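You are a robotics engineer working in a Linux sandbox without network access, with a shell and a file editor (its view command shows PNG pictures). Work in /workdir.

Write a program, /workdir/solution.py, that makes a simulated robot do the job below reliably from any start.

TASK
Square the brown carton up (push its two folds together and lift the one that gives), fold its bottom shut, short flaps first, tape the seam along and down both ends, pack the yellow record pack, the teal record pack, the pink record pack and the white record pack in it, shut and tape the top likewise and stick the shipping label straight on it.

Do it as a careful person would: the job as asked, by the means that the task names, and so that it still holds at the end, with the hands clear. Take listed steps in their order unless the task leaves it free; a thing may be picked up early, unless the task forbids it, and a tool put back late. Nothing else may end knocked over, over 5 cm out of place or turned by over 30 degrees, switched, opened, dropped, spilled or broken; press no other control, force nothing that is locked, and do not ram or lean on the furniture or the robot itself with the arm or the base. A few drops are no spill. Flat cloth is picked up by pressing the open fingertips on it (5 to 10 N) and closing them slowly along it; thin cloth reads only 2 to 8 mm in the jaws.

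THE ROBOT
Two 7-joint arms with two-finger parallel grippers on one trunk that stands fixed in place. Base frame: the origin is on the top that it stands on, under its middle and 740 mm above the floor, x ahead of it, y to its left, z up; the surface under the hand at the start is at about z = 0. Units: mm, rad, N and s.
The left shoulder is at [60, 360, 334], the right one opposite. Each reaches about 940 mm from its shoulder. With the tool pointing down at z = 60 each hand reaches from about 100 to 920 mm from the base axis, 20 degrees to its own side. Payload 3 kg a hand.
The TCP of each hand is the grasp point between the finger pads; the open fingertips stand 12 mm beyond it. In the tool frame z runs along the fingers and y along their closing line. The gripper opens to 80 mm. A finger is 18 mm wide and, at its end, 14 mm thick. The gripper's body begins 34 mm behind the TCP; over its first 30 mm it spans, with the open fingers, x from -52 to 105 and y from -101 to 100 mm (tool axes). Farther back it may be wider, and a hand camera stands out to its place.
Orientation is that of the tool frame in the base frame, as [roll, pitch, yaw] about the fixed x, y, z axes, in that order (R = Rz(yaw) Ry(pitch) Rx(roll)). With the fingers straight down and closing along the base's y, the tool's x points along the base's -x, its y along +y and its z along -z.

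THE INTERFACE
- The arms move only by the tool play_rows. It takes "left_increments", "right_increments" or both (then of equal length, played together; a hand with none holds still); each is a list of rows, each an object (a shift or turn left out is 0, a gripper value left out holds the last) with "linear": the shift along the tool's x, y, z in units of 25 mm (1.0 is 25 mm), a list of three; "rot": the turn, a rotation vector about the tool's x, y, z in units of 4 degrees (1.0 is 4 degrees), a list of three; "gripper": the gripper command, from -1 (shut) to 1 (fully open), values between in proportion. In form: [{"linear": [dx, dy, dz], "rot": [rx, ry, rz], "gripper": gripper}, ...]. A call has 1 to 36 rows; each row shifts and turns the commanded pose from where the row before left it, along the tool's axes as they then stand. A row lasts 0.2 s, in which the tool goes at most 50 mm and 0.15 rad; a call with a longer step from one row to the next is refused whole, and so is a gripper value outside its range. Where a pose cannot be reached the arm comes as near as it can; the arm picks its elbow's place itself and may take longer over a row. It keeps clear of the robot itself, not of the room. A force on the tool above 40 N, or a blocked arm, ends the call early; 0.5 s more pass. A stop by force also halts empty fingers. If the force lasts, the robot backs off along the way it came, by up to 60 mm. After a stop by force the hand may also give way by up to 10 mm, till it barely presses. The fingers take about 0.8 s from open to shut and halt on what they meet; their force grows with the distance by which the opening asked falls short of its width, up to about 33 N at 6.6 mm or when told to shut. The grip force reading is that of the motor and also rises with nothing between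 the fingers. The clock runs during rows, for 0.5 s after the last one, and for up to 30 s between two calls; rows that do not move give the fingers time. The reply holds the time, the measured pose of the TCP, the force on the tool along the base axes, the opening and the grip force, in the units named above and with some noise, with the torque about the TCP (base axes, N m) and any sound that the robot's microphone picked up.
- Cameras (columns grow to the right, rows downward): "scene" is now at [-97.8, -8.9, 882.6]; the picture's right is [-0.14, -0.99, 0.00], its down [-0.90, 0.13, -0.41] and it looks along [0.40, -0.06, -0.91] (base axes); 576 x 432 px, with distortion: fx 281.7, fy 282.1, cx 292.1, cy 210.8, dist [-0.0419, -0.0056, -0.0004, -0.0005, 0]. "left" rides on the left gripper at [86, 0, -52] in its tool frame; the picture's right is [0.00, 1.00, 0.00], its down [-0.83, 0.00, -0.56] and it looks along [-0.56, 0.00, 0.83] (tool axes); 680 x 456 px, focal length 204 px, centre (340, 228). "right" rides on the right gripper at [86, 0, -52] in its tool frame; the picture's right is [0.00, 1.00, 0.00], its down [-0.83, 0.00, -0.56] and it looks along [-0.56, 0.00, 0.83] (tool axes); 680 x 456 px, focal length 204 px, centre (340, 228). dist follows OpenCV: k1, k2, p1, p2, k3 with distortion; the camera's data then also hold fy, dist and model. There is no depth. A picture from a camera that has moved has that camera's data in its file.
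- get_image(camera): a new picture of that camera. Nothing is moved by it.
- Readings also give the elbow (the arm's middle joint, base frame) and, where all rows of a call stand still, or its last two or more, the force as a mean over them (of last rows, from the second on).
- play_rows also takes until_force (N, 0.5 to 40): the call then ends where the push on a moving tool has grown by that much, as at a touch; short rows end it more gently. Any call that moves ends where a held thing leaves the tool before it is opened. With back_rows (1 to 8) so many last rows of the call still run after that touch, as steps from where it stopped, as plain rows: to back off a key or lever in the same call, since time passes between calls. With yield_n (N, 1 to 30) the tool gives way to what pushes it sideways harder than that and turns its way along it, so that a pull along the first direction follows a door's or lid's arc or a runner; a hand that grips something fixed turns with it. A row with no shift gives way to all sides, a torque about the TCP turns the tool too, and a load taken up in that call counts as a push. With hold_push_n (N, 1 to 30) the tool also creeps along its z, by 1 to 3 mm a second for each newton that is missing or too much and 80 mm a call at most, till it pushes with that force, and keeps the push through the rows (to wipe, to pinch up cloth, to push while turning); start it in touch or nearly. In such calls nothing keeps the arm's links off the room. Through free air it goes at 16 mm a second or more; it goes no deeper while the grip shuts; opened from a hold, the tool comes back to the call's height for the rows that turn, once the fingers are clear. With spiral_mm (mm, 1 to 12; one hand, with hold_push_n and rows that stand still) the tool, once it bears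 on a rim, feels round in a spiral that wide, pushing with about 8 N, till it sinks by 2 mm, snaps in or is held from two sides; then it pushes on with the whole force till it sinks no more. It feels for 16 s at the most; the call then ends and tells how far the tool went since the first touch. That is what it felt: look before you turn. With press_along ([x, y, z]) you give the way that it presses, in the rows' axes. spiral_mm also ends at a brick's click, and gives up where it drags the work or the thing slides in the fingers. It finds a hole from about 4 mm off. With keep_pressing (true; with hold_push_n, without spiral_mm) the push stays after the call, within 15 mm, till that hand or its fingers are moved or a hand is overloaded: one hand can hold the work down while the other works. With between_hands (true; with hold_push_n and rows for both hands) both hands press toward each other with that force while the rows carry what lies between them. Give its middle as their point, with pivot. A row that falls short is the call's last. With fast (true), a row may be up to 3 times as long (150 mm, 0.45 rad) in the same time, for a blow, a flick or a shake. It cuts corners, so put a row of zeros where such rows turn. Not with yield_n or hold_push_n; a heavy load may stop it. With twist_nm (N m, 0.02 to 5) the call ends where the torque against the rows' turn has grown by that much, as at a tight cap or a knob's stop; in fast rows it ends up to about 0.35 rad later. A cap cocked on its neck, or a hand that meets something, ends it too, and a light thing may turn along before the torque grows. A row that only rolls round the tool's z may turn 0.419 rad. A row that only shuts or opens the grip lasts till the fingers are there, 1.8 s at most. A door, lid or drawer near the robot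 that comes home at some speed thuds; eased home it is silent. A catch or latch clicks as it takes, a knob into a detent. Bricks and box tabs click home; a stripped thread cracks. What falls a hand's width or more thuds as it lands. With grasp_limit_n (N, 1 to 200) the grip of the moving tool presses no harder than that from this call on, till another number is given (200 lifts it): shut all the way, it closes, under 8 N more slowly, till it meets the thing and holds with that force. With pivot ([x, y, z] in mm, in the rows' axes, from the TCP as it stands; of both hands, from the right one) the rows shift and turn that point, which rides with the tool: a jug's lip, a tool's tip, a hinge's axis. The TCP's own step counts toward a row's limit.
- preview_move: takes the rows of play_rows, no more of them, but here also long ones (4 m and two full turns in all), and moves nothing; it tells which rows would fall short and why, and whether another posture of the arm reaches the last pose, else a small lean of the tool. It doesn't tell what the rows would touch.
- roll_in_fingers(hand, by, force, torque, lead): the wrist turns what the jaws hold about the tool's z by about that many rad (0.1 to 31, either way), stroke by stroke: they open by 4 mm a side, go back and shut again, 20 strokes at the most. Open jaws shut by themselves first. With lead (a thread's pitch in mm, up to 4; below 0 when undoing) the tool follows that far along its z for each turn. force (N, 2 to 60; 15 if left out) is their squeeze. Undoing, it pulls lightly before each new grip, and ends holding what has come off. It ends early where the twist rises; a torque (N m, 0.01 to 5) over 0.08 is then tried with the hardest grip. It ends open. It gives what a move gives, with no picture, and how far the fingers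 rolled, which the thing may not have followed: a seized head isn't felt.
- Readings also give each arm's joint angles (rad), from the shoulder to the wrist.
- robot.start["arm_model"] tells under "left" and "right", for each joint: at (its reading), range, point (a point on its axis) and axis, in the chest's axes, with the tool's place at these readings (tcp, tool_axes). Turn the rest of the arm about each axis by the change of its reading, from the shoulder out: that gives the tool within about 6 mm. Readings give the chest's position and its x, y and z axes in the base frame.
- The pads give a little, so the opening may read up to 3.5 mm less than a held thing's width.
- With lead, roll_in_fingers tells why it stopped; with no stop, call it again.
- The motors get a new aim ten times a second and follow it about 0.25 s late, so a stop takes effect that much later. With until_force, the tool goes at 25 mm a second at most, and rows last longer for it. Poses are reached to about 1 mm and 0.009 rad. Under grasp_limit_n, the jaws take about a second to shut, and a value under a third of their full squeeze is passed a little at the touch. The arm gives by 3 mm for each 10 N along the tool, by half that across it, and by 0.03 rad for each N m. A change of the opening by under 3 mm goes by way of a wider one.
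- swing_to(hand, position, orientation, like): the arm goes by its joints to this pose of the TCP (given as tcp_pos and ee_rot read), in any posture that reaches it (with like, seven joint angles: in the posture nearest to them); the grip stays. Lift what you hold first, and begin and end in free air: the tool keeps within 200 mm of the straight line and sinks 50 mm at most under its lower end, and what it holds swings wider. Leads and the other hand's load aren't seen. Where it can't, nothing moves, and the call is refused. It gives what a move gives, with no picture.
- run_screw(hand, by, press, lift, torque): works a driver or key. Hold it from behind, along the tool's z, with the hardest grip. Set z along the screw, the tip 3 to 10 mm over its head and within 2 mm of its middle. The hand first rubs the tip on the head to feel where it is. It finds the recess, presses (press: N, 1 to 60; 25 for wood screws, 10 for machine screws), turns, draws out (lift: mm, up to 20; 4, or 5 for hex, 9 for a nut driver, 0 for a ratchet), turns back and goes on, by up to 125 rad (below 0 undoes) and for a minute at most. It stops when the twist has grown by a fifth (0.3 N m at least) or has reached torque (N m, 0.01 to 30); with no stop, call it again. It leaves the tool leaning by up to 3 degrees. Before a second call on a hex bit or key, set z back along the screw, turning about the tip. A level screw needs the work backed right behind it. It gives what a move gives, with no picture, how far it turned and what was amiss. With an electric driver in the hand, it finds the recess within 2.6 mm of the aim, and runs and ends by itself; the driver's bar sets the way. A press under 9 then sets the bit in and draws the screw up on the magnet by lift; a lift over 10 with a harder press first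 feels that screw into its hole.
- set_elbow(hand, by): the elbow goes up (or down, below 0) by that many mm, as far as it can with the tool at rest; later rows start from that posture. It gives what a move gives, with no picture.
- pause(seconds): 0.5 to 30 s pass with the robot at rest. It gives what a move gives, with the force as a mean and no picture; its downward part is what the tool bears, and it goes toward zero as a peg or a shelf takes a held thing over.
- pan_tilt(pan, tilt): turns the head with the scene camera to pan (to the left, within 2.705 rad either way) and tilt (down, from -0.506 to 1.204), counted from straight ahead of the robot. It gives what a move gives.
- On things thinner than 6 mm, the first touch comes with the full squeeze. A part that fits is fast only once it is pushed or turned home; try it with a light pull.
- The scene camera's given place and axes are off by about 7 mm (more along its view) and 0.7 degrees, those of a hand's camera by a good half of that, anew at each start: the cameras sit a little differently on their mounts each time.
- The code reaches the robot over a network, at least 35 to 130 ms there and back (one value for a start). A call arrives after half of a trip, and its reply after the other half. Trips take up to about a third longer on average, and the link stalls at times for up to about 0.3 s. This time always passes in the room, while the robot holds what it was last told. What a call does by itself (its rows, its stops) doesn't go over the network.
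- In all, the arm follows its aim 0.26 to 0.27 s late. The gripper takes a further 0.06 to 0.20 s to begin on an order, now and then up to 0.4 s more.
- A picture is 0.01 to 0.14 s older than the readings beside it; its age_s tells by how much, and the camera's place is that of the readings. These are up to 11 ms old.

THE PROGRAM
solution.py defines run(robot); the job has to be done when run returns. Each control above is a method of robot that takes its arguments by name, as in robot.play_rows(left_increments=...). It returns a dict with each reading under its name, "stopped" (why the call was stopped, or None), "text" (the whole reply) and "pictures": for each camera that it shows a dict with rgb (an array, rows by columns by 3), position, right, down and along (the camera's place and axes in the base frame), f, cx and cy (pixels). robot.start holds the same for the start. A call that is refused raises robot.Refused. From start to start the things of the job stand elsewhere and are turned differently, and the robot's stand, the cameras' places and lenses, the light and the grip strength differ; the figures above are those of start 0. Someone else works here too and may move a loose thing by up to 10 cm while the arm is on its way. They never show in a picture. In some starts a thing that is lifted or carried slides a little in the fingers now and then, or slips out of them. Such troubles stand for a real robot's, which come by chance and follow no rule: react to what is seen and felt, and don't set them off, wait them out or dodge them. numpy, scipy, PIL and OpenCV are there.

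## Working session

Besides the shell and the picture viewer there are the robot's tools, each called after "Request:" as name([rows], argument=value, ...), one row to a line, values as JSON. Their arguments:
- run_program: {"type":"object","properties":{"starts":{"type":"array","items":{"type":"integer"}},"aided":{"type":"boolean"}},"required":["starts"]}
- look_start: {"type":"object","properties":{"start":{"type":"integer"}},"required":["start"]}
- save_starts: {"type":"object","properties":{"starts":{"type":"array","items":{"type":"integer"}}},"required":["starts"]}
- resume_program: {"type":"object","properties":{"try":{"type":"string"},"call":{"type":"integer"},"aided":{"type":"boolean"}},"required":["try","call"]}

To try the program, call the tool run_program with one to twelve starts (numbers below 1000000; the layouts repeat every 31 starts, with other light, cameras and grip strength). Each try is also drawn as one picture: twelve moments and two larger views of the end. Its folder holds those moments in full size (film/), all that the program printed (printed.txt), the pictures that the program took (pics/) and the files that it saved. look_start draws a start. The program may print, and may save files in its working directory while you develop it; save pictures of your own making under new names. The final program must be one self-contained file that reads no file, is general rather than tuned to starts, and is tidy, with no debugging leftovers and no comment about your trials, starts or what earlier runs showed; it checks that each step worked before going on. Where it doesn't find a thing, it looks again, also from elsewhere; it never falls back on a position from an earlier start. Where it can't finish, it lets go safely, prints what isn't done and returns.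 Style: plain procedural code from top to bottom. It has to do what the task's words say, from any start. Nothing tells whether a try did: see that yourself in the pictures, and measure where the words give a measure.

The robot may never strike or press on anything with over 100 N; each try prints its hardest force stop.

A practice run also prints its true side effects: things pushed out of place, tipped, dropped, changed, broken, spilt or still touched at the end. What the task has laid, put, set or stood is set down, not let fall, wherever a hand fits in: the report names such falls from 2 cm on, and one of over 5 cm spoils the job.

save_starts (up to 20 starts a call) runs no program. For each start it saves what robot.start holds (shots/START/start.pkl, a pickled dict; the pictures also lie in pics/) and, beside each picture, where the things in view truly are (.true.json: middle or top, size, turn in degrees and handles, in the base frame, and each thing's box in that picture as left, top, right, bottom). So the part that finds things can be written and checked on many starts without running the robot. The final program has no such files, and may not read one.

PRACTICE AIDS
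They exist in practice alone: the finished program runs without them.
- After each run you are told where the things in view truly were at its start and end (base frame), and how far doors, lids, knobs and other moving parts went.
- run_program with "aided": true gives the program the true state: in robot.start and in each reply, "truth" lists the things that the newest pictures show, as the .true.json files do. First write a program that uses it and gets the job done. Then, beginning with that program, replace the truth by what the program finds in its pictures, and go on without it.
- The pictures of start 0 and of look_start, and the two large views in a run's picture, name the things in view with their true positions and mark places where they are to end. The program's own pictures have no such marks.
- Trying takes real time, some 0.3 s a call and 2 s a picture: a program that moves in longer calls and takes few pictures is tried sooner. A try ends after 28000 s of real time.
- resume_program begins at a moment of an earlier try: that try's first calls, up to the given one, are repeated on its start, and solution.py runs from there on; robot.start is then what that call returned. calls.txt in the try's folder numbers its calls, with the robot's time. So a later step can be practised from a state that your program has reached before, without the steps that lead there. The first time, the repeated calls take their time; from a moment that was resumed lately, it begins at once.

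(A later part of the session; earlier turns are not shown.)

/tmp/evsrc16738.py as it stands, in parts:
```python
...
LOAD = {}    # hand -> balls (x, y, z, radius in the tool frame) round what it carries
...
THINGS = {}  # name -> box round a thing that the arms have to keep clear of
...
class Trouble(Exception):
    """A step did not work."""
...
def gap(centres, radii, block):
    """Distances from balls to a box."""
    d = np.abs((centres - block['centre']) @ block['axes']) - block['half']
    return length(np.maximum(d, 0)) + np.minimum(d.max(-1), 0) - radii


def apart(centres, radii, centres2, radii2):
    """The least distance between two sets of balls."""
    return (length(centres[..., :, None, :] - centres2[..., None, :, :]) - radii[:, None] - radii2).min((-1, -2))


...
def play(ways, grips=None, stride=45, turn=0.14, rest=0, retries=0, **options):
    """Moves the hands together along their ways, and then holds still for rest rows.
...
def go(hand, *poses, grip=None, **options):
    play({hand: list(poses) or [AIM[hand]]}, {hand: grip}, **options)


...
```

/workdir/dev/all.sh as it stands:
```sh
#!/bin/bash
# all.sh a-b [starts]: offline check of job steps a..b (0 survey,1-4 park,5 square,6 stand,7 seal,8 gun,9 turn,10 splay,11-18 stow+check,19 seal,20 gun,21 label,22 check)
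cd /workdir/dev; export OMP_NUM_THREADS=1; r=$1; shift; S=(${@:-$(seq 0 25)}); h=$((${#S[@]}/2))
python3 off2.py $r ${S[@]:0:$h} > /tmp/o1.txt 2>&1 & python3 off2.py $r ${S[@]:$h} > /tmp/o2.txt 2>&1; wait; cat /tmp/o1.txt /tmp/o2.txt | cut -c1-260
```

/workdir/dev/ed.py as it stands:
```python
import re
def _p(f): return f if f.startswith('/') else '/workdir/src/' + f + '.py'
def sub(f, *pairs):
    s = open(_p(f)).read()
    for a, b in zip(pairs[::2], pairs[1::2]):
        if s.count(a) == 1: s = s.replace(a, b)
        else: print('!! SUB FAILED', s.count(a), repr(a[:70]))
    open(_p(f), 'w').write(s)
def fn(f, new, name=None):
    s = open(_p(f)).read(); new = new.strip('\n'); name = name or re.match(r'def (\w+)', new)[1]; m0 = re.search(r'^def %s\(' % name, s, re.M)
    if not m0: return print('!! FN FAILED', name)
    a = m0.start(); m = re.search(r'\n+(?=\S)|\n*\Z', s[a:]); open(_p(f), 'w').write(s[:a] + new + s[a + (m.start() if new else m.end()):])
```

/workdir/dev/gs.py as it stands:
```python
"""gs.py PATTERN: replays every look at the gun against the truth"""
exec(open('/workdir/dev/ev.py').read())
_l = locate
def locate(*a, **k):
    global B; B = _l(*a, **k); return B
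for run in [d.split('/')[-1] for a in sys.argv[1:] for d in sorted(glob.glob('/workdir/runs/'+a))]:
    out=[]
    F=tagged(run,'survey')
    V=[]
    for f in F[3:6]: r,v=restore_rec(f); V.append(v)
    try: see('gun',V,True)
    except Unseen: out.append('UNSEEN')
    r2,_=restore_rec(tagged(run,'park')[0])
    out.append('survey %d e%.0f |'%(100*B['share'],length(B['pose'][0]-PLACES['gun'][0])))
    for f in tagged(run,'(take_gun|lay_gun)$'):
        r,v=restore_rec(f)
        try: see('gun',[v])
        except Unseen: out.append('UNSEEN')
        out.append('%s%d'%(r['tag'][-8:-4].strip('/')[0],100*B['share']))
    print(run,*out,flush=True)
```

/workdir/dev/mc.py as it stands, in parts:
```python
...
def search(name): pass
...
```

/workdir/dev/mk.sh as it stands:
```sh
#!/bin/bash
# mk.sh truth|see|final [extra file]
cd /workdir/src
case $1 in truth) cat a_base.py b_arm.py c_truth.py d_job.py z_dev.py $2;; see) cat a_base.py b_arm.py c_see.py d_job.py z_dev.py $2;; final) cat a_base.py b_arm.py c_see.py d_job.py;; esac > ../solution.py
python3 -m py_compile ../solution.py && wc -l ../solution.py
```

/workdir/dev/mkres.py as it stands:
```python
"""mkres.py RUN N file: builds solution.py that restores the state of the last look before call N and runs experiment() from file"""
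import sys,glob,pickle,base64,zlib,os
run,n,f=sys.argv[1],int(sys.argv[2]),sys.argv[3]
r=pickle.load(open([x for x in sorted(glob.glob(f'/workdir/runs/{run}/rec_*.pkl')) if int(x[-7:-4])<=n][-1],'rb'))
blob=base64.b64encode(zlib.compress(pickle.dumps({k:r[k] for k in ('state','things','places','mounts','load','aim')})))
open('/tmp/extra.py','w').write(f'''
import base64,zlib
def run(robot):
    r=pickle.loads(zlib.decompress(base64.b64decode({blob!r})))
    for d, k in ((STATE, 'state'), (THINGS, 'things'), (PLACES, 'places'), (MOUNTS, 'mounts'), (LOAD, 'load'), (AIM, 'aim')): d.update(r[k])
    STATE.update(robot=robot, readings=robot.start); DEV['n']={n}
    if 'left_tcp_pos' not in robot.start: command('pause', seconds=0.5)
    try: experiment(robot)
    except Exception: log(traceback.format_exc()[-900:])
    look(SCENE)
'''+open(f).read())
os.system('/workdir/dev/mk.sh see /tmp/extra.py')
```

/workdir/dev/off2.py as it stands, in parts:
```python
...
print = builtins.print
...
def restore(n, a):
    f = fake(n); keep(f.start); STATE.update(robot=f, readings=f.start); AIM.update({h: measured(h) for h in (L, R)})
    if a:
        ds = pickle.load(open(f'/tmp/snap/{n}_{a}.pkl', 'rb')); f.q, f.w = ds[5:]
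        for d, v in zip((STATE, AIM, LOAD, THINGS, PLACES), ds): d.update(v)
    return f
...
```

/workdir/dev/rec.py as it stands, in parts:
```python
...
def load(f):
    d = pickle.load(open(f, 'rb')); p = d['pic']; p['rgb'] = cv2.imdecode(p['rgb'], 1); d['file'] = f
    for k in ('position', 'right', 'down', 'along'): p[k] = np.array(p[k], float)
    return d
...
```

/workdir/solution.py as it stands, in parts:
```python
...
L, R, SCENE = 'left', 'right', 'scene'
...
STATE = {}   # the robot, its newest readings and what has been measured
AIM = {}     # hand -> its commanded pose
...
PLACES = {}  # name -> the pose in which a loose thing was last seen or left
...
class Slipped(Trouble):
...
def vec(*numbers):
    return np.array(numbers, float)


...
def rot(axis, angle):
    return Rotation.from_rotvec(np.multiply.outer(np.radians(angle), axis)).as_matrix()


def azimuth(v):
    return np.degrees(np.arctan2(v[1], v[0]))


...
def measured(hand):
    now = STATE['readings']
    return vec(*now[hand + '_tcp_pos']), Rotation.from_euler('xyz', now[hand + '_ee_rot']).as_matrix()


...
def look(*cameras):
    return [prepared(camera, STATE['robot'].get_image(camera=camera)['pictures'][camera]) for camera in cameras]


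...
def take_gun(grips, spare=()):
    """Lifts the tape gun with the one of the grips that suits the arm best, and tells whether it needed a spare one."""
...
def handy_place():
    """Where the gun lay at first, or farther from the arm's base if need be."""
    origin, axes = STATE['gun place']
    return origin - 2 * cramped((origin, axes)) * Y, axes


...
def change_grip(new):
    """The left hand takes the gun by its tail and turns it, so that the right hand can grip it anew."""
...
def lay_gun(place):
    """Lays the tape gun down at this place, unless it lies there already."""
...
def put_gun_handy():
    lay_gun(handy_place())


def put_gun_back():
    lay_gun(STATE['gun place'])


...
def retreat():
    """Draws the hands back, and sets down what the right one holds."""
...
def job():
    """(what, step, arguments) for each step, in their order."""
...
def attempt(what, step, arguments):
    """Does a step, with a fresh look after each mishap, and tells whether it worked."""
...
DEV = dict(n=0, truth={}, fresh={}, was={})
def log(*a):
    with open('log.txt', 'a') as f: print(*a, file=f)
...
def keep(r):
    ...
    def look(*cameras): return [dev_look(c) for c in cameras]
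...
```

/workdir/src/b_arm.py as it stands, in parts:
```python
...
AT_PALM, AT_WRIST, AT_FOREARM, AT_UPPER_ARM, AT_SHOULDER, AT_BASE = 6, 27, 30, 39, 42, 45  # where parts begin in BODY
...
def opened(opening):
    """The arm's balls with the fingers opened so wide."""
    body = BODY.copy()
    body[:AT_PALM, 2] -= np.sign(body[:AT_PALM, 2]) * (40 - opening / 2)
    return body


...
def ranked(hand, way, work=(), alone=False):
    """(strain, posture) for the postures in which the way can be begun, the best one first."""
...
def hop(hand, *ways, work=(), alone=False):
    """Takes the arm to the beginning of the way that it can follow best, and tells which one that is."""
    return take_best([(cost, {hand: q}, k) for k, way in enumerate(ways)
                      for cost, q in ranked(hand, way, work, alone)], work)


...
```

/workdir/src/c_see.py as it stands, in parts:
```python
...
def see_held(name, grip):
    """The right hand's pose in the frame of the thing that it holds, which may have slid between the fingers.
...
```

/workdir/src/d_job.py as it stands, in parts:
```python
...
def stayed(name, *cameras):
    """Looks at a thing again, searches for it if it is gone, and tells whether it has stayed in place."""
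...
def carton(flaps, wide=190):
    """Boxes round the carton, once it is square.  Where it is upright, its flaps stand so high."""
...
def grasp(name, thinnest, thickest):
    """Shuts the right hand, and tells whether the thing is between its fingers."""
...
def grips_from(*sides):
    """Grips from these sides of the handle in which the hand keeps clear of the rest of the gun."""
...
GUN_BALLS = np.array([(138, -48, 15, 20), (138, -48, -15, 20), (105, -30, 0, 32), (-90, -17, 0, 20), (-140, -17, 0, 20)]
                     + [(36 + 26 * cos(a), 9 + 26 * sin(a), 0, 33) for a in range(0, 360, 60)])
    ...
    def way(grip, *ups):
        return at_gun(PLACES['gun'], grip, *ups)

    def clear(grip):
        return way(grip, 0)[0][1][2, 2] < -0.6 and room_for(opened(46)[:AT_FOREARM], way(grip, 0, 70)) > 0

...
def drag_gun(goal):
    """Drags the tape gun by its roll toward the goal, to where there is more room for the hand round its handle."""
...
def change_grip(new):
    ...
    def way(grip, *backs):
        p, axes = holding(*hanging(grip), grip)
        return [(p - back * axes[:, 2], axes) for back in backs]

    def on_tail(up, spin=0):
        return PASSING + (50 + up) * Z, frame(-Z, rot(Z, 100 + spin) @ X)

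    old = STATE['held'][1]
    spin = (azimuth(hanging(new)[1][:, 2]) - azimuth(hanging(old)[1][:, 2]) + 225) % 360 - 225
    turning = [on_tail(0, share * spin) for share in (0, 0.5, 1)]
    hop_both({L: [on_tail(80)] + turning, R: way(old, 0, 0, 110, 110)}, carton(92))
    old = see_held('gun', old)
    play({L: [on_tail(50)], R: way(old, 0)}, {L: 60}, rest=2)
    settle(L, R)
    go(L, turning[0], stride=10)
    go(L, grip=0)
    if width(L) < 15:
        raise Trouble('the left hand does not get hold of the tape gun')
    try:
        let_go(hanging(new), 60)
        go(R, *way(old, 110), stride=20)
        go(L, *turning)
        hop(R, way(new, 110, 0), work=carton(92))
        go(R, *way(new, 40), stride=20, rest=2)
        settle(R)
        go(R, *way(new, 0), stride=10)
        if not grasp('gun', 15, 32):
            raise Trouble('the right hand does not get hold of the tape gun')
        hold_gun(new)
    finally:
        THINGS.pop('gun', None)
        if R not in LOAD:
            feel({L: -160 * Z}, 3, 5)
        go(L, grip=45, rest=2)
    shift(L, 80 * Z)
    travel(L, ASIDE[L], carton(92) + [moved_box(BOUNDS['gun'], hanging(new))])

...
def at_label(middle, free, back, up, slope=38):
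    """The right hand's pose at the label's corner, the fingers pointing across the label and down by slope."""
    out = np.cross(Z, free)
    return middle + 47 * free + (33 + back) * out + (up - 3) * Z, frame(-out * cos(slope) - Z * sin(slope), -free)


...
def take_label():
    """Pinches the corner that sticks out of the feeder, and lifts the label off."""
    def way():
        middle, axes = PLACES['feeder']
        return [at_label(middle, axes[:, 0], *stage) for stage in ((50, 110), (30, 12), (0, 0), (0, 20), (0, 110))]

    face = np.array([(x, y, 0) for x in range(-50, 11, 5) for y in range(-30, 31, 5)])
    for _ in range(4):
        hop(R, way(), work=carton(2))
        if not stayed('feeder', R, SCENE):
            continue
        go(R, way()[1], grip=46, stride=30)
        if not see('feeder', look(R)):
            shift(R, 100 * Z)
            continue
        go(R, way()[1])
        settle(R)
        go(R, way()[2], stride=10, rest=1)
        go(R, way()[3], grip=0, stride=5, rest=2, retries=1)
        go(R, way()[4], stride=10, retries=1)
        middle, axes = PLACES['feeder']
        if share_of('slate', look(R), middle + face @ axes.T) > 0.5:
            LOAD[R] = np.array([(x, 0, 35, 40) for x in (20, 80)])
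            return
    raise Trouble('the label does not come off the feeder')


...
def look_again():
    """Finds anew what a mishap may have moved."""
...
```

```bash
cd /workdir/dev; cat > exp_a.py <<'EOF'

def told(what):
    look(R, SCENE); t=DEV['truth']['red tape gun']; o,A=PLACES['gun']
    log('TOLD',what,o.round(),'%.0f tilt %.0f'%(azimuth(A[:,0]),np.degrees(np.arccos(A[2,2].clip(-1,1)))),'TRUE',t['centre'],t['yaw'],t['tilt'])
def run(robot):
    keep(robot.start); DEV['n']=0
    STATE.update(robot=robot, readings=robot.start); AIM.update({hand: measured(hand) for hand in (L, R)})
    try:
        for s in job()[:2]: assert attempt(*s)
        told('handy')
        for k,(by,turn) in enumerate(((vec(40,-80,0),-40),(vec(-40,40,0),50))):
            try: drag_gun((PLACES['gun'][0]+by,rot(Z,turn)@PLACES['gun'][1])); told('dragged')
            except Trouble as e: log('FAILED drag',e); retreat(); search('gun')
        put_gun_handy(); told('handy')
        take_gun(grips_from(0)); change_grip(grips_from(180)[0]); o,A=handy_place(); lay_gun((o,A@rot(X,180))); told('flipped')
        retreat(); search('gun'); told('found'); put_gun_handy(); told('recovered')
        put_gun_back(); told('back')
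    except Exception as e: log('FAILED',repr(e),[l.split()[-1] for l in traceback.format_exc().split('\n') if 'File' in l])
    look(SCENE)
EOF
./mk.sh see /workdir/dev/exp_a.py
```

```text
2264 ../solution.py
```

Request:
run_program(starts=[25,9,18], aided=true)

```text
start 25: the program ran to its end; ended at 480 s after 222 calls; force stops 0; side effects: none; picture: runs/079_start25/film.png
truly, at the start (base frame, mm): yellow record pack middle [139.0, 155.0, 92.0], turned -88.0 degrees; brown carton inside top [117.0, -90.0, 94.0], turned -90.0 degrees; teal record pack middle [219.0, 159.0, 92.0], turned -91.0 degrees; pink record pack middle [299.0, 155.0, 92.0], turned -90.0 degrees; white record pack middle [379.0, 159.0, 92.0], turned -92.0 degrees; shipping label middle [324.0, -470.0, 75.0], turned -90.0 degrees; leaflet middle [540.0, -180.0, 133.0], turned -90.0 degrees; brown carton back top flap middle [363.0, -270.0, 12.0], turned to 0.0 degrees (shut 90.0, open 0.0); brown carton front top flap middle [363.0, -90.0, 2.0], turned to 0.0 degrees (shut 90.0, open 0.0); brown carton left top flap middle [359.0, -75.0, 9.0], turned to 0.0 degrees (shut 90.0, open 0.0); label feeder middle [350.0, -470.0, 38.0], turned -90.0 degrees; brown carton back wall middle [214.0, -270.0, 12.0], turned to 178.0 degrees (shut 90.0, open 0.0)
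truly, at the end (base frame, mm): yellow record pack middle [139.0, 155.0, 92.0], turned -88.0 degrees; brown carton inside top [117.0, -90.0, 94.0], turned -90.0 degrees; teal record pack middle [219.0, 159.0, 92.0], turned -91.0 degrees; pink record pack middle [299.0, 155.0, 92.0], turned -90.0 degrees; white record pack middle [379.0, 159.0, 92.0], turned -92.0 degrees; shipping label middle [324.0, -470.0, 75.0], turned -90.0 degrees; red tape gun middle [158.0, -598.0, 29.0], turned -2.0 degrees; label feeder middle [350.0, -470.0, 38.0], turned -90.0 degrees; brown carton right wall middle [214.0, -285.0, 5.0], turned to 2.0 degrees (shut 90.0, open 0.0); brown carton back bottom flap middle [65.0, -270.0, 12.0], turned to 0.0 degrees (shut 90.0, open 0.0); brown carton back wall middle [214.0, -270.0, 12.0], turned to 178.0 degrees (shut 90.0, open 0.0); brown carton back top flap middle [363.0, -270.0, 12.0], turned to 0.0 degrees (shut 90.0, open 0.0)
truly, parts that move: brown carton back top flap turns from 90 (shut) to 0 (open) degrees: 0 at the start, 0 to 0 on the way, 0 at the end; brown carton front top flap turns from 90 (shut) to 0 (open) degrees: 0 at the start, 0 to 0 on the way, 0 at the end; brown carton left top flap turns from 90 (shut) to 0 (open) degrees: 0 at the start, 0 to 0 on the way, 0 at the end; brown carton back wall turns from 90 (shut) to 0 (open) degrees: 178 at the start, 178 to 178 on the way, 178 at the end; brown carton left wall turns from 90 (shut) to 0 (open) degrees: 2 at the start, 2 to 2 on the way, 2 at the end; brown carton left bottom flap turns from 90 (shut) to 0 (open) degrees: 0 at the start, 0 to 0 on the way, 0 at the end; brown carton back bottom flap turns from 90 (shut) to 0 (open) degrees: 0 at the start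, 0 to 0 on the way, 0 at the end; brown carton front bottom flap turns from 90 (shut) to 0 (open) degrees: 0 at the start, 0 to 0 on the way, 0 at the end

start 9: the program ran to its end; ended at 394 s after 178 calls; force stops 0; side effects: none; picture: runs/079_start9/film.png
truly, at the start (base frame, mm): yellow record pack middle [113.0, 161.0, 92.0], turned -91.0 degrees; brown carton inside top [136.0, -76.0, 94.0], turned -90.0 degrees; teal record pack middle [204.0, 188.0, 92.0], turned -109.0 degrees; pink record pack middle [300.0, 185.0, 92.0], turned -96.0 degrees; white record pack middle [426.0, 147.0, 92.0], turned -63.0 degrees; shipping label middle [391.0, -501.0, 75.0], turned -75.0 degrees; leaflet middle [540.0, -175.0, 133.0], turned -88.0 degrees; brown carton back top flap middle [383.0, -255.0, 12.0], turned to 0.0 degrees (shut 90.0, open 0.0); brown carton left top flap middle [378.0, -60.0, 9.0], turned to 0.0 degrees (shut 90.0, open 0.0); brown carton front top flap middle [382.0, -75.0, 2.0], turned to 0.0 degrees (shut 90.0, open 0.0); brown carton back wall middle [234.0, -256.0, 12.0], turned to 178.0 degrees (shut 90.0, open 0.0); label feeder middle [416.0, -494.0, 38.0], turned -75.0 degrees; brown carton left wall middle [233.0, -61.0, 9.0], turned to 2.0 degrees (shut 90.0, open 0.0)
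truly, at the end (base frame, mm): yellow record pack middle [113.0, 161.0, 92.0], turned -91.0 degrees; brown carton inside top [136.0, -76.0, 94.0], turned -90.0 degrees; teal record pack middle [204.0, 188.0, 92.0], turned -109.0 degrees; pink record pack middle [300.0, 185.0, 92.0], turned -96.0 degrees; white record pack middle [426.0, 147.0, 92.0], turned -63.0 degrees; shipping label middle [391.0, -501.0, 75.0], turned -75.0 degrees; red tape gun middle [376.0, -126.0, 85.0], turned 169.0 degrees; leaflet middle [552.0, -174.0, 133.0], turned -89.0 degrees; brown carton back top flap middle [383.0, -255.0, 12.0], turned to 0.4 degrees (shut 90.0, open 0.0); brown carton back wall middle [234.0, -256.0, 12.0], turned to 178.0 degrees (shut 90.0, open 0.0); brown carton left top flap middle [378.0, -60.0, 9.0], turned to 0.3 degrees (shut 90.0, open 0.0); brown carton front top flap middle [382.0, -75.0, 2.0], turned to 0.0 degrees (shut 90.0, open 0.0); brown carton left wall middle [233.0, -61.0, 9.0], turned to 2.0 degrees (shut 90.0, open 0.0); brown carton back bottom flap middle [85.0, -256.0, 12.0], turned to 0.0 degrees (shut 90.0, open 0.0); label feeder middle [416.0, -494.0, 38.0], turned -75.0 degrees; brown carton left bottom flap middle [88.0, -61.0, 9.0], turned to 0.0 degrees (shut 90.0, open 0.0)
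truly, parts that move: brown carton back top flap turns from 90 (shut) to 0 (open) degrees: 0 at the start, 0 to 0.4 on the way, 0.4 at the end; brown carton left top flap turns from 90 (shut) to 0 (open) degrees: 0 at the start, 0 to 0.3 on the way, 0.3 at the end; brown carton front top flap turns from 90 (shut) to 0 (open) degrees: 0 at the start, 0 to 0 on the way, 0 at the end; brown carton back wall turns from 90 (shut) to 0 (open) degrees: 178 at the start, 178 to 178 on the way, 178 at the end; brown carton left wall turns from 90 (shut) to 0 (open) degrees: 2 at the start, 2 to 2 on the way, 2 at the end; brown carton back bottom flap turns from 90 (shut) to 0 (open) degrees: 0 at the start, 0 to 0 on the way, 0 at the end; brown carton left bottom flap turns from 90 (shut) to 0 (open) degrees: 0 at the start, 0 to 0 on the way, 0 at the end; brown carton front bottom flap turns from 90 (shut) to 0 (open) degrees: 0 at the start, 0 to 0 on the way, 0 at the end

start 18: the program ran to its end; ended at 476 s after 217 calls; force stops 0; side effects: none; picture: runs/079_start18/film.png
truly, at the start (base frame, mm): yellow record pack middle [97.0, 125.0, 92.0], turned -77.0 degrees; brown carton inside top [133.0, -103.0, 94.0], turned -110.0 degrees; teal record pack middle [217.0, 153.0, 92.0], turned -112.0 degrees; pink record pack middle [307.0, 151.0, 92.0], turned -94.0 degrees; white record pack middle [423.0, 157.0, 92.0], turned -84.0 degrees; shipping label middle [362.0, -468.0, 75.0], turned -93.0 degrees; leaflet middle [539.0, -162.0, 133.0], turned -90.0 degrees; brown carton left top flap middle [366.0, -170.0, 9.0], turned to 0.0 degrees (shut 90.0, open 0.0); brown carton front top flap middle [365.0, -186.0, 2.0], turned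 to 0.0 degrees (shut 90.0, open 0.0); brown carton back top flap middle [305.0, -355.0, 12.0], turned to 0.0 degrees (shut 90.0, open 0.0); label feeder middle [388.0, -470.0, 38.0], turned -93.0 degrees; brown carton left wall middle [230.0, -122.0, 9.0], turned to 2.0 degrees (shut 90.0, open 0.0)
truly, at the end (base frame, mm): yellow record pack middle [97.0, 125.0, 92.0], turned -77.0 degrees; brown carton inside top [133.0, -103.0, 94.0], turned -110.0 degrees; teal record pack middle [217.0, 153.0, 92.0], turned -112.0 degrees; pink record pack middle [307.0, 151.0, 92.0], turned -94.0 degrees; white record pack middle [423.0, 157.0, 92.0], turned -84.0 degrees; red tape gun middle [151.0, -519.0, 29.0], turned 6.0 degrees; brown carton right wall middle [159.0, -320.0, 5.0], turned to 2.0 degrees (shut 90.0, open 0.0); brown carton back wall middle [164.0, -305.0, 12.0], turned to 178.0 degrees (shut 90.0, open 0.0); brown carton back top flap middle [305.0, -355.0, 12.0], turned to 0.0 degrees (shut 90.0, open 0.0); label feeder middle [388.0, -470.0, 38.0], turned -93.0 degrees; brown carton back bottom flap middle [24.0, -256.0, 12.0], turned to 0.0 degrees (shut 90.0, open 0.0)
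truly, parts that move: brown carton left top flap turns from 90 (shut) to 0 (open) degrees: 0 at the start, 0 to 0 on the way, 0 at the end; brown carton front top flap turns from 90 (shut) to 0 (open) degrees: 0 at the start, 0 to 0 on the way, 0 at the end; brown carton back top flap turns from 90 (shut) to 0 (open) degrees: 0 at the start, 0 to 0 on the way, 0 at the end; brown carton left wall turns from 90 (shut) to 0 (open) degrees: 2 at the start, 2 to 2 on the way, 2 at the end; brown carton back wall turns from 90 (shut) to 0 (open) degrees: 178 at the start, 178 to 178 on the way, 178 at the end; brown carton left bottom flap turns from 90 (shut) to 0 (open) degrees: 0 at the start, 0 to 0 on the way, 0 at the end; brown carton front bottom flap turns from 90 (shut) to 0 (open) degrees: 0 at the start, 0 to 0 on the way, 0 at the end; brown carton right top flap turns from 90 (shut) to 0 (open) degrees: -0 at the start, -0 to -0 on the way, -0 at the end
```

```bash
cd /workdir/runs; for s in 25 9 18; do echo == $s; grep -E "TOLD|FAILED|PRINT|STOP|COST|REFUSED|MISSED|thud" 079_start$s/log.txt | cut -c1-220; done; grep -E "change_grip" 079_start9/log.txt | cut -c1-170 | tail -32
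```

```text
== 25
TOLD handy [ 160. -655.   29.] 22 tilt 0 TRUE [160.0, -656.0, 29.0] 22.0 0
TOLD dragged [ 191. -749.   28.] -15 tilt 0 TRUE [192.0, -749.0, 29.0] -15.0 0
TOLD dragged [ 162. -695.   29.] 23 tilt 0 TRUE [162.0, -695.0, 29.0] 23.0 0
TOLD handy [ 161. -655.   29.] 22 tilt 0 TRUE [160.0, -656.0, 29.0] 22.0 0
  COST 0.61 change_grip/hop_both
  REFUSED lay_gun/hop it found no way there; nothing moved
TOLD flipped [ 161. -655.   29.] 20 tilt 180 TRUE [156.0, -655.0, 27.0] 22.0 176
TOLD found [ 156. -653.   27.] 23 tilt 177 TRUE [156.0, -655.0, 27.0] 22.0 176
  COST 0.81 put_gun_handy/lay_gun/fetch_gun/change_grip/hop_both
  REFUSED put_gun_handy/lay_gun/fetch_gun/change_grip/hop_both it found no way there; nothing moved
  REFUSED put_gun_handy/lay_gun/hop it found no way there; nothing moved
  REFUSED put_gun_handy/lay_gun/hop it found no way there; nothing moved
TOLD recovered [ 178. -648.   29.] 22 tilt 0 TRUE [178.0, -648.0, 29.0] 22.0 0
TOLD back [ 158. -598.   29.] -2 tilt 0 TRUE [158.0, -598.0, 29.0] -2.0 0
== 9
TOLD handy [ 164. -656.   29.] 22 tilt 0 TRUE [163.0, -655.0, 29.0] 22.0 0
TOLD dragged [ 193. -749.   28.] -17 tilt 1 TRUE [194.0, -749.0, 29.0] -18.0 0
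TOLD dragged [ 164. -695.   29.] 19 tilt 0 TRUE [164.0, -695.0, 29.0] 19.0 0
TOLD handy [ 161. -656.   29.] 22 tilt 0 TRUE [160.0, -655.0, 29.0] 22.0 0
  COST 0.62 change_grip/hop_both
  REFUSED lay_gun/hop it found no way there; nothing moved
TOLD flipped [ 163. -655.   29.] 22 tilt 180 TRUE [159.0, -655.0, 29.0] 22.0 180
TOLD found [ 159. -653.   27.] 22 tilt 178 TRUE [159.0, -655.0, 29.0] 22.0 180
  COST 0.87 put_gun_handy/lay_gun/fetch_gun/change_grip/hop_both
  REFUSED put_gun_handy/lay_gun/fetch_gun/change_grip/hop_both it found no way there; nothing moved
  REFUSED put_gun_handy/lay_gun/fetch_gun/change_grip/hop_both it found no way there; nothing moved
#174 394 put_gun_handy/lay_gun/fetch_gun/change_grip l(338,-192,424) F(0,0,-1) w45 LEAFLET(552,-174,133 y-89)  {'heard': 'thud'}
FAILED Trouble('the right hand does not get hold of the tape gun') ['run', 'put_gun_handy', 'lay_gun', 'fetch_gun', 'change_grip']
== 18
TOLD handy [ 170. -651.   29.] 22 tilt 0 TRUE [169.0, -651.0, 29.0] 22.0 0
TOLD dragged [ 200. -747.   29.] -16 tilt 0 TRUE [201.0, -747.0, 29.0] -17.0 0
TOLD dragged [ 172. -692.   29.] 21 tilt 0 TRUE [172.0, -693.0, 29.0] 21.0 0
TOLD handy [ 161. -655.   29.] 22 tilt 0 TRUE [160.0, -655.0, 29.0] 22.0 0
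  COST 0.63 change_grip/hop_both
  REFUSED lay_gun/hop it found no way there; nothing moved
TOLD flipped [ 162. -656.   29.] 22 tilt 180 TRUE [158.0, -657.0, 29.0] 22.0 180
TOLD found [ 158. -655.   28.] 22 tilt 179 TRUE [158.0, -657.0, 29.0] 22.0 180
  COST 0.80 put_gun_handy/lay_gun/fetch_gun/change_grip/hop_both
  REFUSED put_gun_handy/lay_gun/fetch_gun/change_grip/hop_both it found no way there; nothing moved
  REFUSED put_gun_handy/lay_gun/fetch_gun/change_grip/hop_both it found no way there; nothing moved
  REFUSED put_gun_handy/lay_gun/hop it found no way there; nothing moved
TOLD recovered [ 164. -654.   29.] 22 tilt 0 TRUE [162.0, -654.0, 29.0] 22.0 0
TOLD back [ 151. -519.   29.] 6 tilt 0 TRUE [151.0, -519.0, 29.0] 6.0 0
  COST 0.62 change_grip/hop_both
#96 229 change_grip l(340,-190,481) F(1,-1,0) w60 r(341,-196,333) F(0,0,-4) w22   
#97 230 change_grip/settle l(340,-190,480) F(-1,0,0) w60 r(341,-197,332) F(-1,1,-4) w22   
#98 232 change_grip l(340,-191,427) F(-1,0,0) w60   
#99 233 change_grip l(340,-191,427) F(0,0,0) w22   
#100 235 change_grip/let_go r(341,-197,333) F(0,0,-1) w60   
#101 237 change_grip r(358,-289,390) F(0,0,0) w60 RED(357,-187,290 y-133)  
#102 243 change_grip l(340,-189,429) F(0,1,0) w22 RED(325,-195,293 y-23)  
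#104 246 change_grip r(348,-231,363) F(0,0,0) w60   
#105 247 change_grip/settle r(348,-231,361) F(0,0,0) w60   
#106 248 change_grip r(339,-192,357) F(0,1,-1) w60   
#107 250 change_grip/grasp r(340,-192,357) F(1,0,0) w22 RED(323,-195,293 y-56)  
#108 252 change_grip l(340,-189,429) F(0,0,0) w45   
#109 253 change_grip l(340,-190,509) F(0,1,0) w45   
  COST 0.87 put_gun_handy/lay_gun/fetch_gun/change_grip/hop_both
  REFUSED put_gun_handy/lay_gun/fetch_gun/change_grip/hop_both it found no way there; nothing moved
  REFUSED put_gun_handy/lay_gun/fetch_gun/change_grip/hop_both it found no way there; nothing moved
#157 365 put_gun_handy/lay_gun/fetch_gun/change_grip/hop_both r(361,-507,178) F(-1,1,-4) w22   
#161 370 put_gun_handy/lay_gun/fetch_gun/change_grip l(341,-189,480) F(0,0,0) w60 r(343,-199,371) F(0,0,-4) w22   
#162 370 put_gun_handy/lay_gun/fetch_gun/change_grip/settle l(339,-191,480) F(0,0,0) w60 r(341,-199,372) F(0,0,-4) w22   
#163 372 put_gun_handy/lay_gun/fetch_gun/change_grip l(338,-190,430) F(0,0,0) w60   
#164 373 put_gun_handy/lay_gun/fetch_gun/change_grip l(339,-190,430) F(1,0,0) w22   
#165 375 put_gun_handy/lay_gun/fetch_gun/change_grip/let_go r(340,-200,372) F(0,0,-1) w60   
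#166 377 put_gun_handy/lay_gun/fetch_gun/change_grip r(357,-304,402) F(0,0,0) w60 RED(319,-183,309 y99)  
#167 383 put_gun_handy/lay_gun/fetch_gun/change_grip l(338,-191,430) F(-1,0,1) w22 RED(357,-199,310 y-80)  
#169 386 put_gun_handy/lay_gun/fetch_gun/change_grip r(348,-231,337) F(0,-2,-1) w60   
#170 387 put_gun_handy/lay_gun/fetch_gun/change_grip/settle r(347,-231,338) F(2,-2,-2) w60   
#171 389 put_gun_handy/lay_gun/fetch_gun/change_grip r(340,-193,334) F(2,-7,-2) w60 RED(349,-153,312 y102)  
#172 390 put_gun_handy/lay_gun/fetch_gun/change_grip/grasp r(340,-192,335) F(4,-4,-1) w0 RED(347,-156,312 y108)  
#173 391 put_gun_handy/lay_gun/fetch_gun/change_grip/feel l(339,-190,423) F(0,1,0) w22  touch 
#174 394 put_gun_handy/lay_gun/fetch_gun/change_grip l(338,-192,424) F(0,0,-1) w45 LEAFLET(552,-174,133 y-89)  {'heard': 'thud'}
FAILED Trouble('the right hand does not get hold of the tape gun') ['run', 'put_gun_handy', 'lay_gun', 'fetch_gun', 'change_grip']
```

```bash
cd /workdir/dev; cat > _e.py <<'EOF'
from ed import *
sub('d_job','''    old = see_held('gun', old)
    play({L: [on_tail(50)], R: way(old, 0)}, {L: 60}, rest=2)
''','''    go(L, on_tail(50), grip=60, rest=2)
''','''        if not grasp('gun', 15, 32):
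            raise Trouble('the right hand does not get hold''','''        if not grasp('gun', 15, 32):
            go(R, *way(new, 110), stride=20)
            raise Trouble('the right hand does not get hold''')
EOF
python3 _e.py
(./all.sh 0-25 > /tmp/all.txt 2>&1 &); grep -nE "PRINT|left the tool|thud" ../runs/078_start157/log.txt | cut -c1-200; ls ../runs/078_start157/rec_* | tail -42 | head -30 | sed 's/.*rec_//' | tr '\n' ' '
```

```text
278:#406 854 attempt/tape  STOP stopped (right hand): the held thing left the tool; the commanded pose is now the measured one {'MISSED': [0.5, 0.3, -0.3, 0.3, 0.0, -0.4, 0.6]}
279:PRINT Trouble in shutting and taping the top: it slipped out of the fingers
329:#477 996 attempt/tape  STOP stopped (right hand): the held thing left the tool; the commanded pose is now the measured one 
330:PRINT Trouble in shutting and taping the top: it slipped out of the fingers
377:#554 1149 attempt/tape  STOP stopped (right hand): the held thing left the tool; the commanded pose is now the measured one {'MISSED': [0.1, -0.2, -0.3, -0.1, 0.2, 0.0, 0.1]}
378:PRINT Trouble in shutting and taping the top: it slipped out of the fingers
401:PRINT Trouble in shutting and taping the top: stopped in row 1 (right hand): the force on the tool passed its limit at 40 N (the readings are from after the stop); the commanded pose is now the me
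409:PRINT Trouble in shutting and taping the top: stopped in row 1 (right hand): the force on the tool passed its limit at 40 N (the readings are from after the stop); the commanded pose is now the me
417:PRINT Trouble in shutting and taping the top: stopped in row 1 (right hand): the force on the tool passed its limit at 40 N (the readings are from after the stop); the commanded pose is now the me
420:PRINT Not done: shutting and taping the top; laying the tape gun aside; taking the label; laying it on the carton; wiping it down; putting the tape gun back
459.pkl 460.pkl 464.pkl 465.pkl 466.pkl 471.pkl 486.pkl 487.pkl 488.pkl 490.pkl 492.pkl 494.pkl 495.pkl 499.pkl 506.pkl 511.pkl 521.pkl 522.pkl 523.pkl 525.pkl 526.pkl 527.pkl 529.pkl 530.pkl 531.pkl 534.pkl 535.pkl 536.pkl 541.pkl 564.pkl 
```

```bash
cd /workdir/dev; sed -n '552,556p' ../runs/078_start157/calls.txt | cut -c1-120; cat > exp_r.py <<'EOF'

def experiment(robot):
    THINGS.pop('gun',None); STATE.pop('held',None); LOAD.clear(); AIM.update({hand: measured(hand) for hand in (L, R)})
    retreat(); look_again()
    for s in job()[20:]: assert attempt(*s)
EOF
python3 mkres.py 078_start157 554 exp_r.py
```

```text
552 1147.2 s swing_to
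553 1148.7 s swing_to
554 1149.7 s swing_to
555 1151.8 s play_rows
556 1154.0 s play_rows
2260 ../solution.py
```

Request:
resume_program(try="078_start157", call=554, aided=true)

```text
start 157: the program ran to its end; ended at 1697 s after 277 calls; force stops 2, the hardest at 54 N; side effects: none; picture: runs/080_start157/film.png
truly, at the start (base frame, mm): yellow record pack middle [118.0, 156.0, 92.0], turned -60.0 degrees; brown carton inside top [80.0, -106.0, 94.0], turned -82.0 degrees; teal record pack middle [240.0, 177.0, 92.0], turned -84.0 degrees; pink record pack middle [308.0, 175.0, 92.0], turned -94.0 degrees; white record pack middle [413.0, 176.0, 92.0], turned -111.0 degrees; shipping label middle [289.0, -445.0, 75.0], turned -95.0 degrees; leaflet middle [532.0, -158.0, 133.0], turned -95.0 degrees; brown carton back top flap middle [349.0, -249.0, 12.0], turned to 0.0 degrees (shut 90.0, open 0.0); brown carton front top flap middle [324.0, -71.0, 2.0], turned to 0.0 degrees (shut 90.0, open 0.0); brown carton left top flap middle [318.0, -57.0, 9.0], turned to 0.0 degrees (shut 90.0, open 0.0)
truly, at the end (base frame, mm): brown carton middle [410.0, 70.0, 105.0], turned -86.0 degrees; shipping label middle [367.0, 69.0, 210.0], turned 3.0 degrees; red tape gun middle [219.0, -619.0, 29.0], turned 6.0 degrees; label feeder middle [315.0, -447.0, 38.0], turned -95.0 degrees
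truly, parts that move: brown carton back top flap turns from 90 (shut) to 0 (open) degrees: 0 at the start, -128.8 to 90.3 on the way, 89.8 at the end; brown carton front top flap turns from 90 (shut) to 0 (open) degrees: 0 at the start, -128.3 to 90.3 on the way, 90 at the end; brown carton left top flap turns from 90 (shut) to 0 (open) degrees: 0 at the start, 0 to 90.3 on the way, 89.7 at the end; brown carton back wall turns from 90 (shut) to 0 (open) degrees: 178 at the start, 46.5 to 178 on the way, 90.2 at the end; brown carton left wall turns from 90 (shut) to 0 (open) degrees: 2 at the start, 2 to 133.5 on the way, 89.8 at the end; brown carton back bottom flap turns from 90 (shut) to 0 (open) degrees: 0 at the start, 0 to 90.3 on the way, 90 at the end; brown carton left bottom flap turns from 90 (shut) to 0 (open) degrees: 0 at the start, 0 to 92.7 on the way, 89.8 at the end; brown carton front bottom flap turns from 90 (shut) to 0 (open) degrees: 0 at the start, 0 to 90.3 on the way, 90 at the end
Trouble in shutting and taping the top: it slipped out of the fingers
```

```bash
cd /workdir/runs; grep -v "see#" 080_start157/log.txt | grep -nE "gun|PRINT|STOP|COST|thud|box\(" | cut -c1-210 | head -90; cat /tmp/all.txt
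```

```text
5:#577 1218 experiment/attempt/put_gun_handy/lay_gun/fetch_gun/take_gun r(208,-701,91) F(0,0,0) w46   
6:#579 1219 experiment/attempt/put_gun_handy/lay_gun/fetch_gun/take_gun r(208,-702,70) F(1,1,-1) w46   
7:#580 1220 experiment/attempt/put_gun_handy/lay_gun/fetch_gun/take_gun/settle r(208,-700,70) F(0,0,-1) w46   
8:#581 1221 experiment/attempt/put_gun_handy/lay_gun/fetch_gun/take_gun r(208,-700,36) F(0,0,3) w46   
9:#582 1223 experiment/attempt/put_gun_handy/lay_gun/fetch_gun/take_gun/grasp r(207,-700,35) F(0,0,2) w22   
10:#583 1224 experiment/attempt/put_gun_handy/lay_gun/fetch_gun/take_gun r(207,-701,64) F(0,0,-4) w22   
11:#584 1225 experiment/attempt/put_gun_handy/lay_gun/fetch_gun r(127,-687,66) F(0,0,-4) w22   
12:#586 1227 experiment/attempt/put_gun_handy/lay_gun r(127,-686,57) F(0,0,-4) w22   
13:#587 1233 experiment/attempt/put_gun_handy/lay_gun/feel r(128,-686,35) F(0,0,-4) w22  touch 
14:#588 1234 experiment/attempt/put_gun_handy/lay_gun/let_go r(129,-686,36) F(1,1,2) w50   
15:#589 1236 experiment/attempt/put_gun_handy/lay_gun r(129,-685,105) F(-1,0,0) w50 RED(161,-654,29 y22)  
16:  COST 0.50 experiment/attempt/shut/hop_both
25:#624 1296 experiment/attempt/tape/take_gun r(129,-687,91) F(0,0,0) w46   
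26:#626 1297 experiment/attempt/tape/take_gun r(128,-688,71) F(-1,-1,0) w46   
27:#627 1298 experiment/attempt/tape/take_gun/settle r(128,-686,71) F(0,0,-1) w46   
28:#628 1299 experiment/attempt/tape/take_gun r(129,-687,36) F(1,0,3) w46   
29:#629 1301 experiment/attempt/tape/take_gun/grasp r(129,-687,36) F(0,1,1) w22   
30:#630 1303 experiment/attempt/tape/take_gun r(129,-687,136) F(0,0,-4) w22   
31:#631 1308 experiment/attempt/tape  STOP stopped (right hand): the held thing left the tool; the commanded pose is now the measured one {'MISSED': [0.0, -0.1, -0.2, 0.1, 0.1, -0.1, 0.3]}
32:PRINT Trouble in shutting and taping the top: it slipped out of the fingers
36:#650 1365 experiment/attempt/put_gun_handy/lay_gun/fetch_gun/take_gun RED(159,-702,29 y33)  
37:#652 1368 experiment/attempt/put_gun_handy/lay_gun/fetch_gun/take_gun r(134,-740,106) F(0,0,0) w46   
38:#654 1370 experiment/attempt/put_gun_handy/lay_gun/fetch_gun/take_gun r(133,-741,72) F(-1,0,0) w46   
39:#655 1371 experiment/attempt/put_gun_handy/lay_gun/fetch_gun/take_gun/settle r(133,-739,71) F(0,0,0) w46   
40:#656 1372 experiment/attempt/put_gun_handy/lay_gun/fetch_gun/take_gun r(131,-740,35) F(0,0,4) w46   
41:#657 1374 experiment/attempt/put_gun_handy/lay_gun/fetch_gun/take_gun/grasp r(132,-740,35) F(0,0,4) w22   
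42:#658 1375 experiment/attempt/put_gun_handy/lay_gun/fetch_gun/take_gun r(132,-738,65) F(0,0,-4) w22   
43:#659 1376 experiment/attempt/put_gun_handy/lay_gun/fetch_gun r(129,-685,65) F(0,0,-4) w22   
44:#661 1378 experiment/attempt/put_gun_handy/lay_gun r(128,-685,60) F(0,-1,-4) w22   
45:#662 1384 experiment/attempt/put_gun_handy/lay_gun/feel r(128,-686,36) F(-1,1,-3) w22  touch 
46:#663 1385 experiment/attempt/put_gun_handy/lay_gun/let_go r(128,-686,36) F(0,0,0) w50   
47:#664 1387 experiment/attempt/put_gun_handy/lay_gun r(128,-686,105) F(0,-1,0) w50 RED(162,-654,29 y22)  
55:#700 1447 experiment/attempt/tape/take_gun r(130,-686,91) F(0,0,0) w46   
56:#702 1448 experiment/attempt/tape/take_gun r(129,-686,69) F(0,0,0) w46   
57:#703 1449 experiment/attempt/tape/take_gun/settle r(129,-686,72) F(0,0,0) w46   
58:#704 1450 experiment/attempt/tape/take_gun r(130,-686,37) F(0,0,0) w46   
59:#705 1451 experiment/attempt/tape/take_gun/grasp r(130,-686,38) F(0,0,0) w22   
60:#706 1453 experiment/attempt/tape/take_gun r(129,-686,138) F(0,-1,-4) w22   
79:#742 1537 experiment/attempt/put_gun_aside/lay_gun r(427,-772,64) F(0,1,-4) w22   
80:#743 1543 experiment/attempt/put_gun_aside/lay_gun/feel r(427,-772,38) F(0,0,-3) w22  touch 
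81:#744 1545 experiment/attempt/put_gun_aside/lay_gun/let_go r(427,-772,38) F(0,0,0) w50   
82:#745 1547 experiment/attempt/put_gun_aside/lay_gun r(428,-772,108) F(1,0,0) w50 RED(469,-755,29 y0)  
91:  COST 0.77 experiment/attempt/lay_label/hop_both
124:#817 1676 experiment/attempt/put_gun_back/lay_gun/fetch_gun/take_gun r(427,-773,101) F(0,0,0) w46   
125:#819 1678 experiment/attempt/put_gun_back/lay_gun/fetch_gun/take_gun r(429,-772,66) F(0,0,0) w46   
126:#820 1679 experiment/attempt/put_gun_back/lay_gun/fetch_gun/take_gun/settle r(428,-773,65) F(-1,0,0) w46   
127:#821 1680 experiment/attempt/put_gun_back/lay_gun/fetch_gun/take_gun r(428,-774,31) F(0,-1,0) w46   
128:#822 1681 experiment/attempt/put_gun_back/lay_gun/fetch_gun/take_gun/grasp r(428,-774,30) F(0,0,0) w22   
129:#823 1682 experiment/attempt/put_gun_back/lay_gun/fetch_gun/take_gun r(427,-773,60) F(-1,1,-4) w22   
130:#824 1685 experiment/attempt/put_gun_back/lay_gun/fetch_gun r(180,-641,61) F(0,-1,-4) w22   
131:#826 1686 experiment/attempt/put_gun_back/lay_gun r(179,-639,55) F(0,0,-4) w22   
132:#827 1692 experiment/attempt/put_gun_back/lay_gun/feel r(180,-640,31) F(0,1,-4) w22  touch 
133:#828 1694 experiment/attempt/put_gun_back/lay_gun/let_go r(179,-640,31) F(0,0,0) w50   
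134:#829 1696 experiment/attempt/put_gun_back/lay_gun r(180,-640,101) F(0,0,0) w50 RED(219,-619,29 y6)  
0 t1053 cpu65 | shut.over:r-leaflet=4 shut.hold:r-leaflet=4
7 t1084 cpu58 stand_up/carry/hop_both:c1.48 shut/hop_both:c1.03 lay_label/hop_both:c0.83 | stand_up:r-leaflet=6 shut.over:r-leaflet=2 shut.hold:r-leaflet=2 shut.out:r-leaflet=4 shut.brace:r-leaflet=5 shut.rise:r-leaflet=4
9 t1030 cpu50 lay_label/hop_both:c0.81 |
11 t1030 cpu63 | shut.over:r-leaflet=4 shut.hold:r-leaflet=4 shut.out:r-leaflet=5 shut.brace:r-leaflet=6 shut.rise:r-leaflet=5
12 t1013 cpu61 | shut.over:r-leaflet=3 shut.hold:r-leaflet=3 shut.out:r-leaflet=4 shut.brace:r-leaflet=5 shut.rise:r-leaflet=4 lay_label:r-leaflet=6
14 t1027 cpu58 lay_label/hop_both:c0.82 |
15 t1039 cpu52 | take_label:r-gun=2
21 t1032 cpu59 | shut.over:r-leaflet=5 shut.hold:r-leaflet=6 shut.out:r-leaflet=6 shut.rise:r-leaflet=6
23 t1037 cpu61 take_label/hop:c1.50 | take_label:r-gun=0
24 t1040 cpu62 | turn_over:r-feeder=5 splay:r-feeder=5
```

```bash
cd /workdir/dev; grep -E "STOP" ../runs/078_start157/log.txt | cut -c1-200; cat > /tmp/t.py <<'EOF'
import sys; sys.argv=["x"]
exec(open('/workdir/dev/off2.py').read())
for n in range(26):
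    f=restore(n,22); m,A=PLACES['feeder']
    way=[at_label(m,A[:,0],*s) for s in ((50, 110), (30, 12), (0, 0), (0, 20), (0, 110))]
    c=ranked(R,way,carton(2))[0][0]
    g=PLACES['gun']; gb=g[0]+GUN_BALLS[:,:3]@g[1].T; B=opened(46)[:AT_FOREARM]
    d=min(apart(p+B[:,1:4]@Q.T,B[:,4],gb,GUN_BALLS[:,3]) for p,Q in way); d2=min(gap(p+B[:,1:4]@Q.T,B[:,4],THINGS['gun']).min() for p,Q in way)
    del THINGS['gun']; c2=ranked(R,way,carton(2))[0][0]
    print(n,m[:2].round(),'%.0f'%azimuth(A[:,0]),STATE['table'][:2],'c%.2f without %.2f balls %d box %d'%(c,c2,d,d2))
EOF
python3 /tmp/t.py
```

```text
#406 854 attempt/tape  STOP stopped (right hand): the held thing left the tool; the commanded pose is now the measured one {'MISSED': [0.5, 0.3, -0.3, 0.3, 0.0, -0.4, 0.6]}
#477 996 attempt/tape  STOP stopped (right hand): the held thing left the tool; the commanded pose is now the measured one 
#554 1149 attempt/tape  STOP stopped (right hand): the held thing left the tool; the commanded pose is now the measured one {'MISSED': [0.1, -0.2, -0.3, -0.1, 0.2, 0.0, 0.1]}
#577 1214 attempt/put_gun_handy/lay_gun/take_gun r(396,-521,81) F(0,0,4) w50  STOP stopped in row 1 (right hand): the force on the tool passed its limit at 40 N (the readings are from after the 
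#587 1232 attempt/put_gun_handy/lay_gun/take_gun r(396,-521,81) F(0,0,4) w50  STOP stopped in row 1 (right hand): the force on the tool passed its limit at 40 N (the readings are from after the 
#597 1249 attempt/put_gun_handy/lay_gun/take_gun r(397,-521,80) F(0,0,2) w50  STOP stopped in row 1 (right hand): the force on the tool passed its limit at 40 N (the readings are from after the 
0 [ 386. -483.] 157 [ 647. -830.] c0.22 without 0.22 balls 114 box 57
1 [ 374. -548.] 151 [ 647. -880.] c0.22 without 0.22 balls 124 box 73
2 [ 289. -445.] 175 [ 647. -830.] c0.23 without 0.23 balls 143 box 94
3 [ 295. -516.] -175 [ 647. -880.] c0.22 without 0.22 balls 101 box 49
4 [ 279. -447.] 166 [ 647. -830.] c0.30 without 0.30 balls 173 box 127
5 [ 262. -451.] 168 [ 647. -830.] c0.29 without 0.29 balls 175 box 126
6 [ 395. -479.] 179 [ 647. -830.] c0.19 without 0.19 balls 79 box 22
7 [ 274. -470.] -180 [ 597. -830.] c0.23 without 0.23 balls 95 box 40
8 [ 381. -474.] 175 [ 647. -830.] c0.19 without 0.19 balls 86 box 29
9 [ 391. -501.] -165 [ 647. -830.] c0.27 without 0.21 balls 53 box 8
10 [ 391. -492.] -165 [ 647. -830.] c0.22 without 0.21 balls 60 box 12
11 [ 271. -494.] 172 [ 647. -880.] c0.23 without 0.23 balls 163 box 118
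12 [ 290. -450.] -174 [ 647. -830.] c0.25 without 0.25 balls 114 box 60
13 [ 415. -424.] 164 [ 647. -830.] c0.18 without 0.18 balls 149 box 87
14 [ 359. -489.] -171 [ 647. -830.] c0.22 without 0.22 balls 64 box 13
15 [ 372. -507.] -165 [ 647. -830.] c0.61 without 0.21 balls 47 box 2
16 [ 259. -462.] -158 [ 647. -830.] c0.22 without 0.22 balls 96 box 39
17 [ 373. -508.] -180 [ 647. -830.] c0.26 without 0.21 balls 51 box 8
18 [ 362. -468.] 177 [ 647. -830.] c0.20 without 0.20 balls 92 box 32
19 [ 363. -510.] 177 [ 647. -830.] c0.24 without 0.21 balls 54 box 9
20 [ 412. -483.] 161 [ 647. -830.] c0.18 without 0.18 balls 98 box 38
21 [ 369. -536.] 161 [ 647. -880.] c0.20 without 0.20 balls 108 box 53
22 [ 387. -526.] 171 [ 647. -880.] c0.19 without 0.19 balls 90 box 31
23 [ 388. -561.] -160 [ 647. -880.] c1.50 without 0.21 balls 41 box 0
24 [ 330. -435.] -178 [ 647. -880.] c0.21 without 0.21 balls 169 box 106
25 [ 324. -470.] -180 [ 647. -830.] c0.22 without 0.22 balls 95 box 40
```

```bash
cd /workdir/dev; cat > _e.py <<'EOF'
from ed import *
sub('d_job','''        hop(R, way(), work=carton(2))
        if not stayed('feeder', R, SCENE):''','''        hop(R, way(), work=carton(2) + [THINGS['gun']])
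        if not stayed('feeder', R, SCENE):''')
EOF
python3 _e.py; python3 - <<'EOF'
import pickle,glob
for run in ('078_start157','080_start157'):
    last=None
    for f in sorted(glob.glob(f'/workdir/runs/{run}/rec_*.pkl')):
        r=pickle.load(open(f,'rb')); s=r['r'].get('stops so far')
        if s!=last: print(run,f[-7:-4],r['tag'],s); last=s
EOF
grep -c . ../runs/080_start157/calls.txt; grep -v "play_rows$\|swing_to$\|get_image$" ../runs/080_start157/calls.txt | head; grep -n "STOP" ../runs/080_start157/log.txt | cut -c1-200
```

```text
078_start157 583 attempt/look_again 1, the hardest at 40 N
078_start157 593 attempt/look_again 2, the hardest at 40 N
078_start157 603  3, the hardest at 40 N
080_start157 565 experiment/look_again/taped 2, the hardest at 54 N
831
65:#631 1308 experiment/attempt/tape  STOP stopped (right hand): the held thing left the tool; the commanded pose is now the measured one {'MISSED': [0.0, -0.1, -0.2, 0.1, 0.1, -0.1, 0.3]}
```

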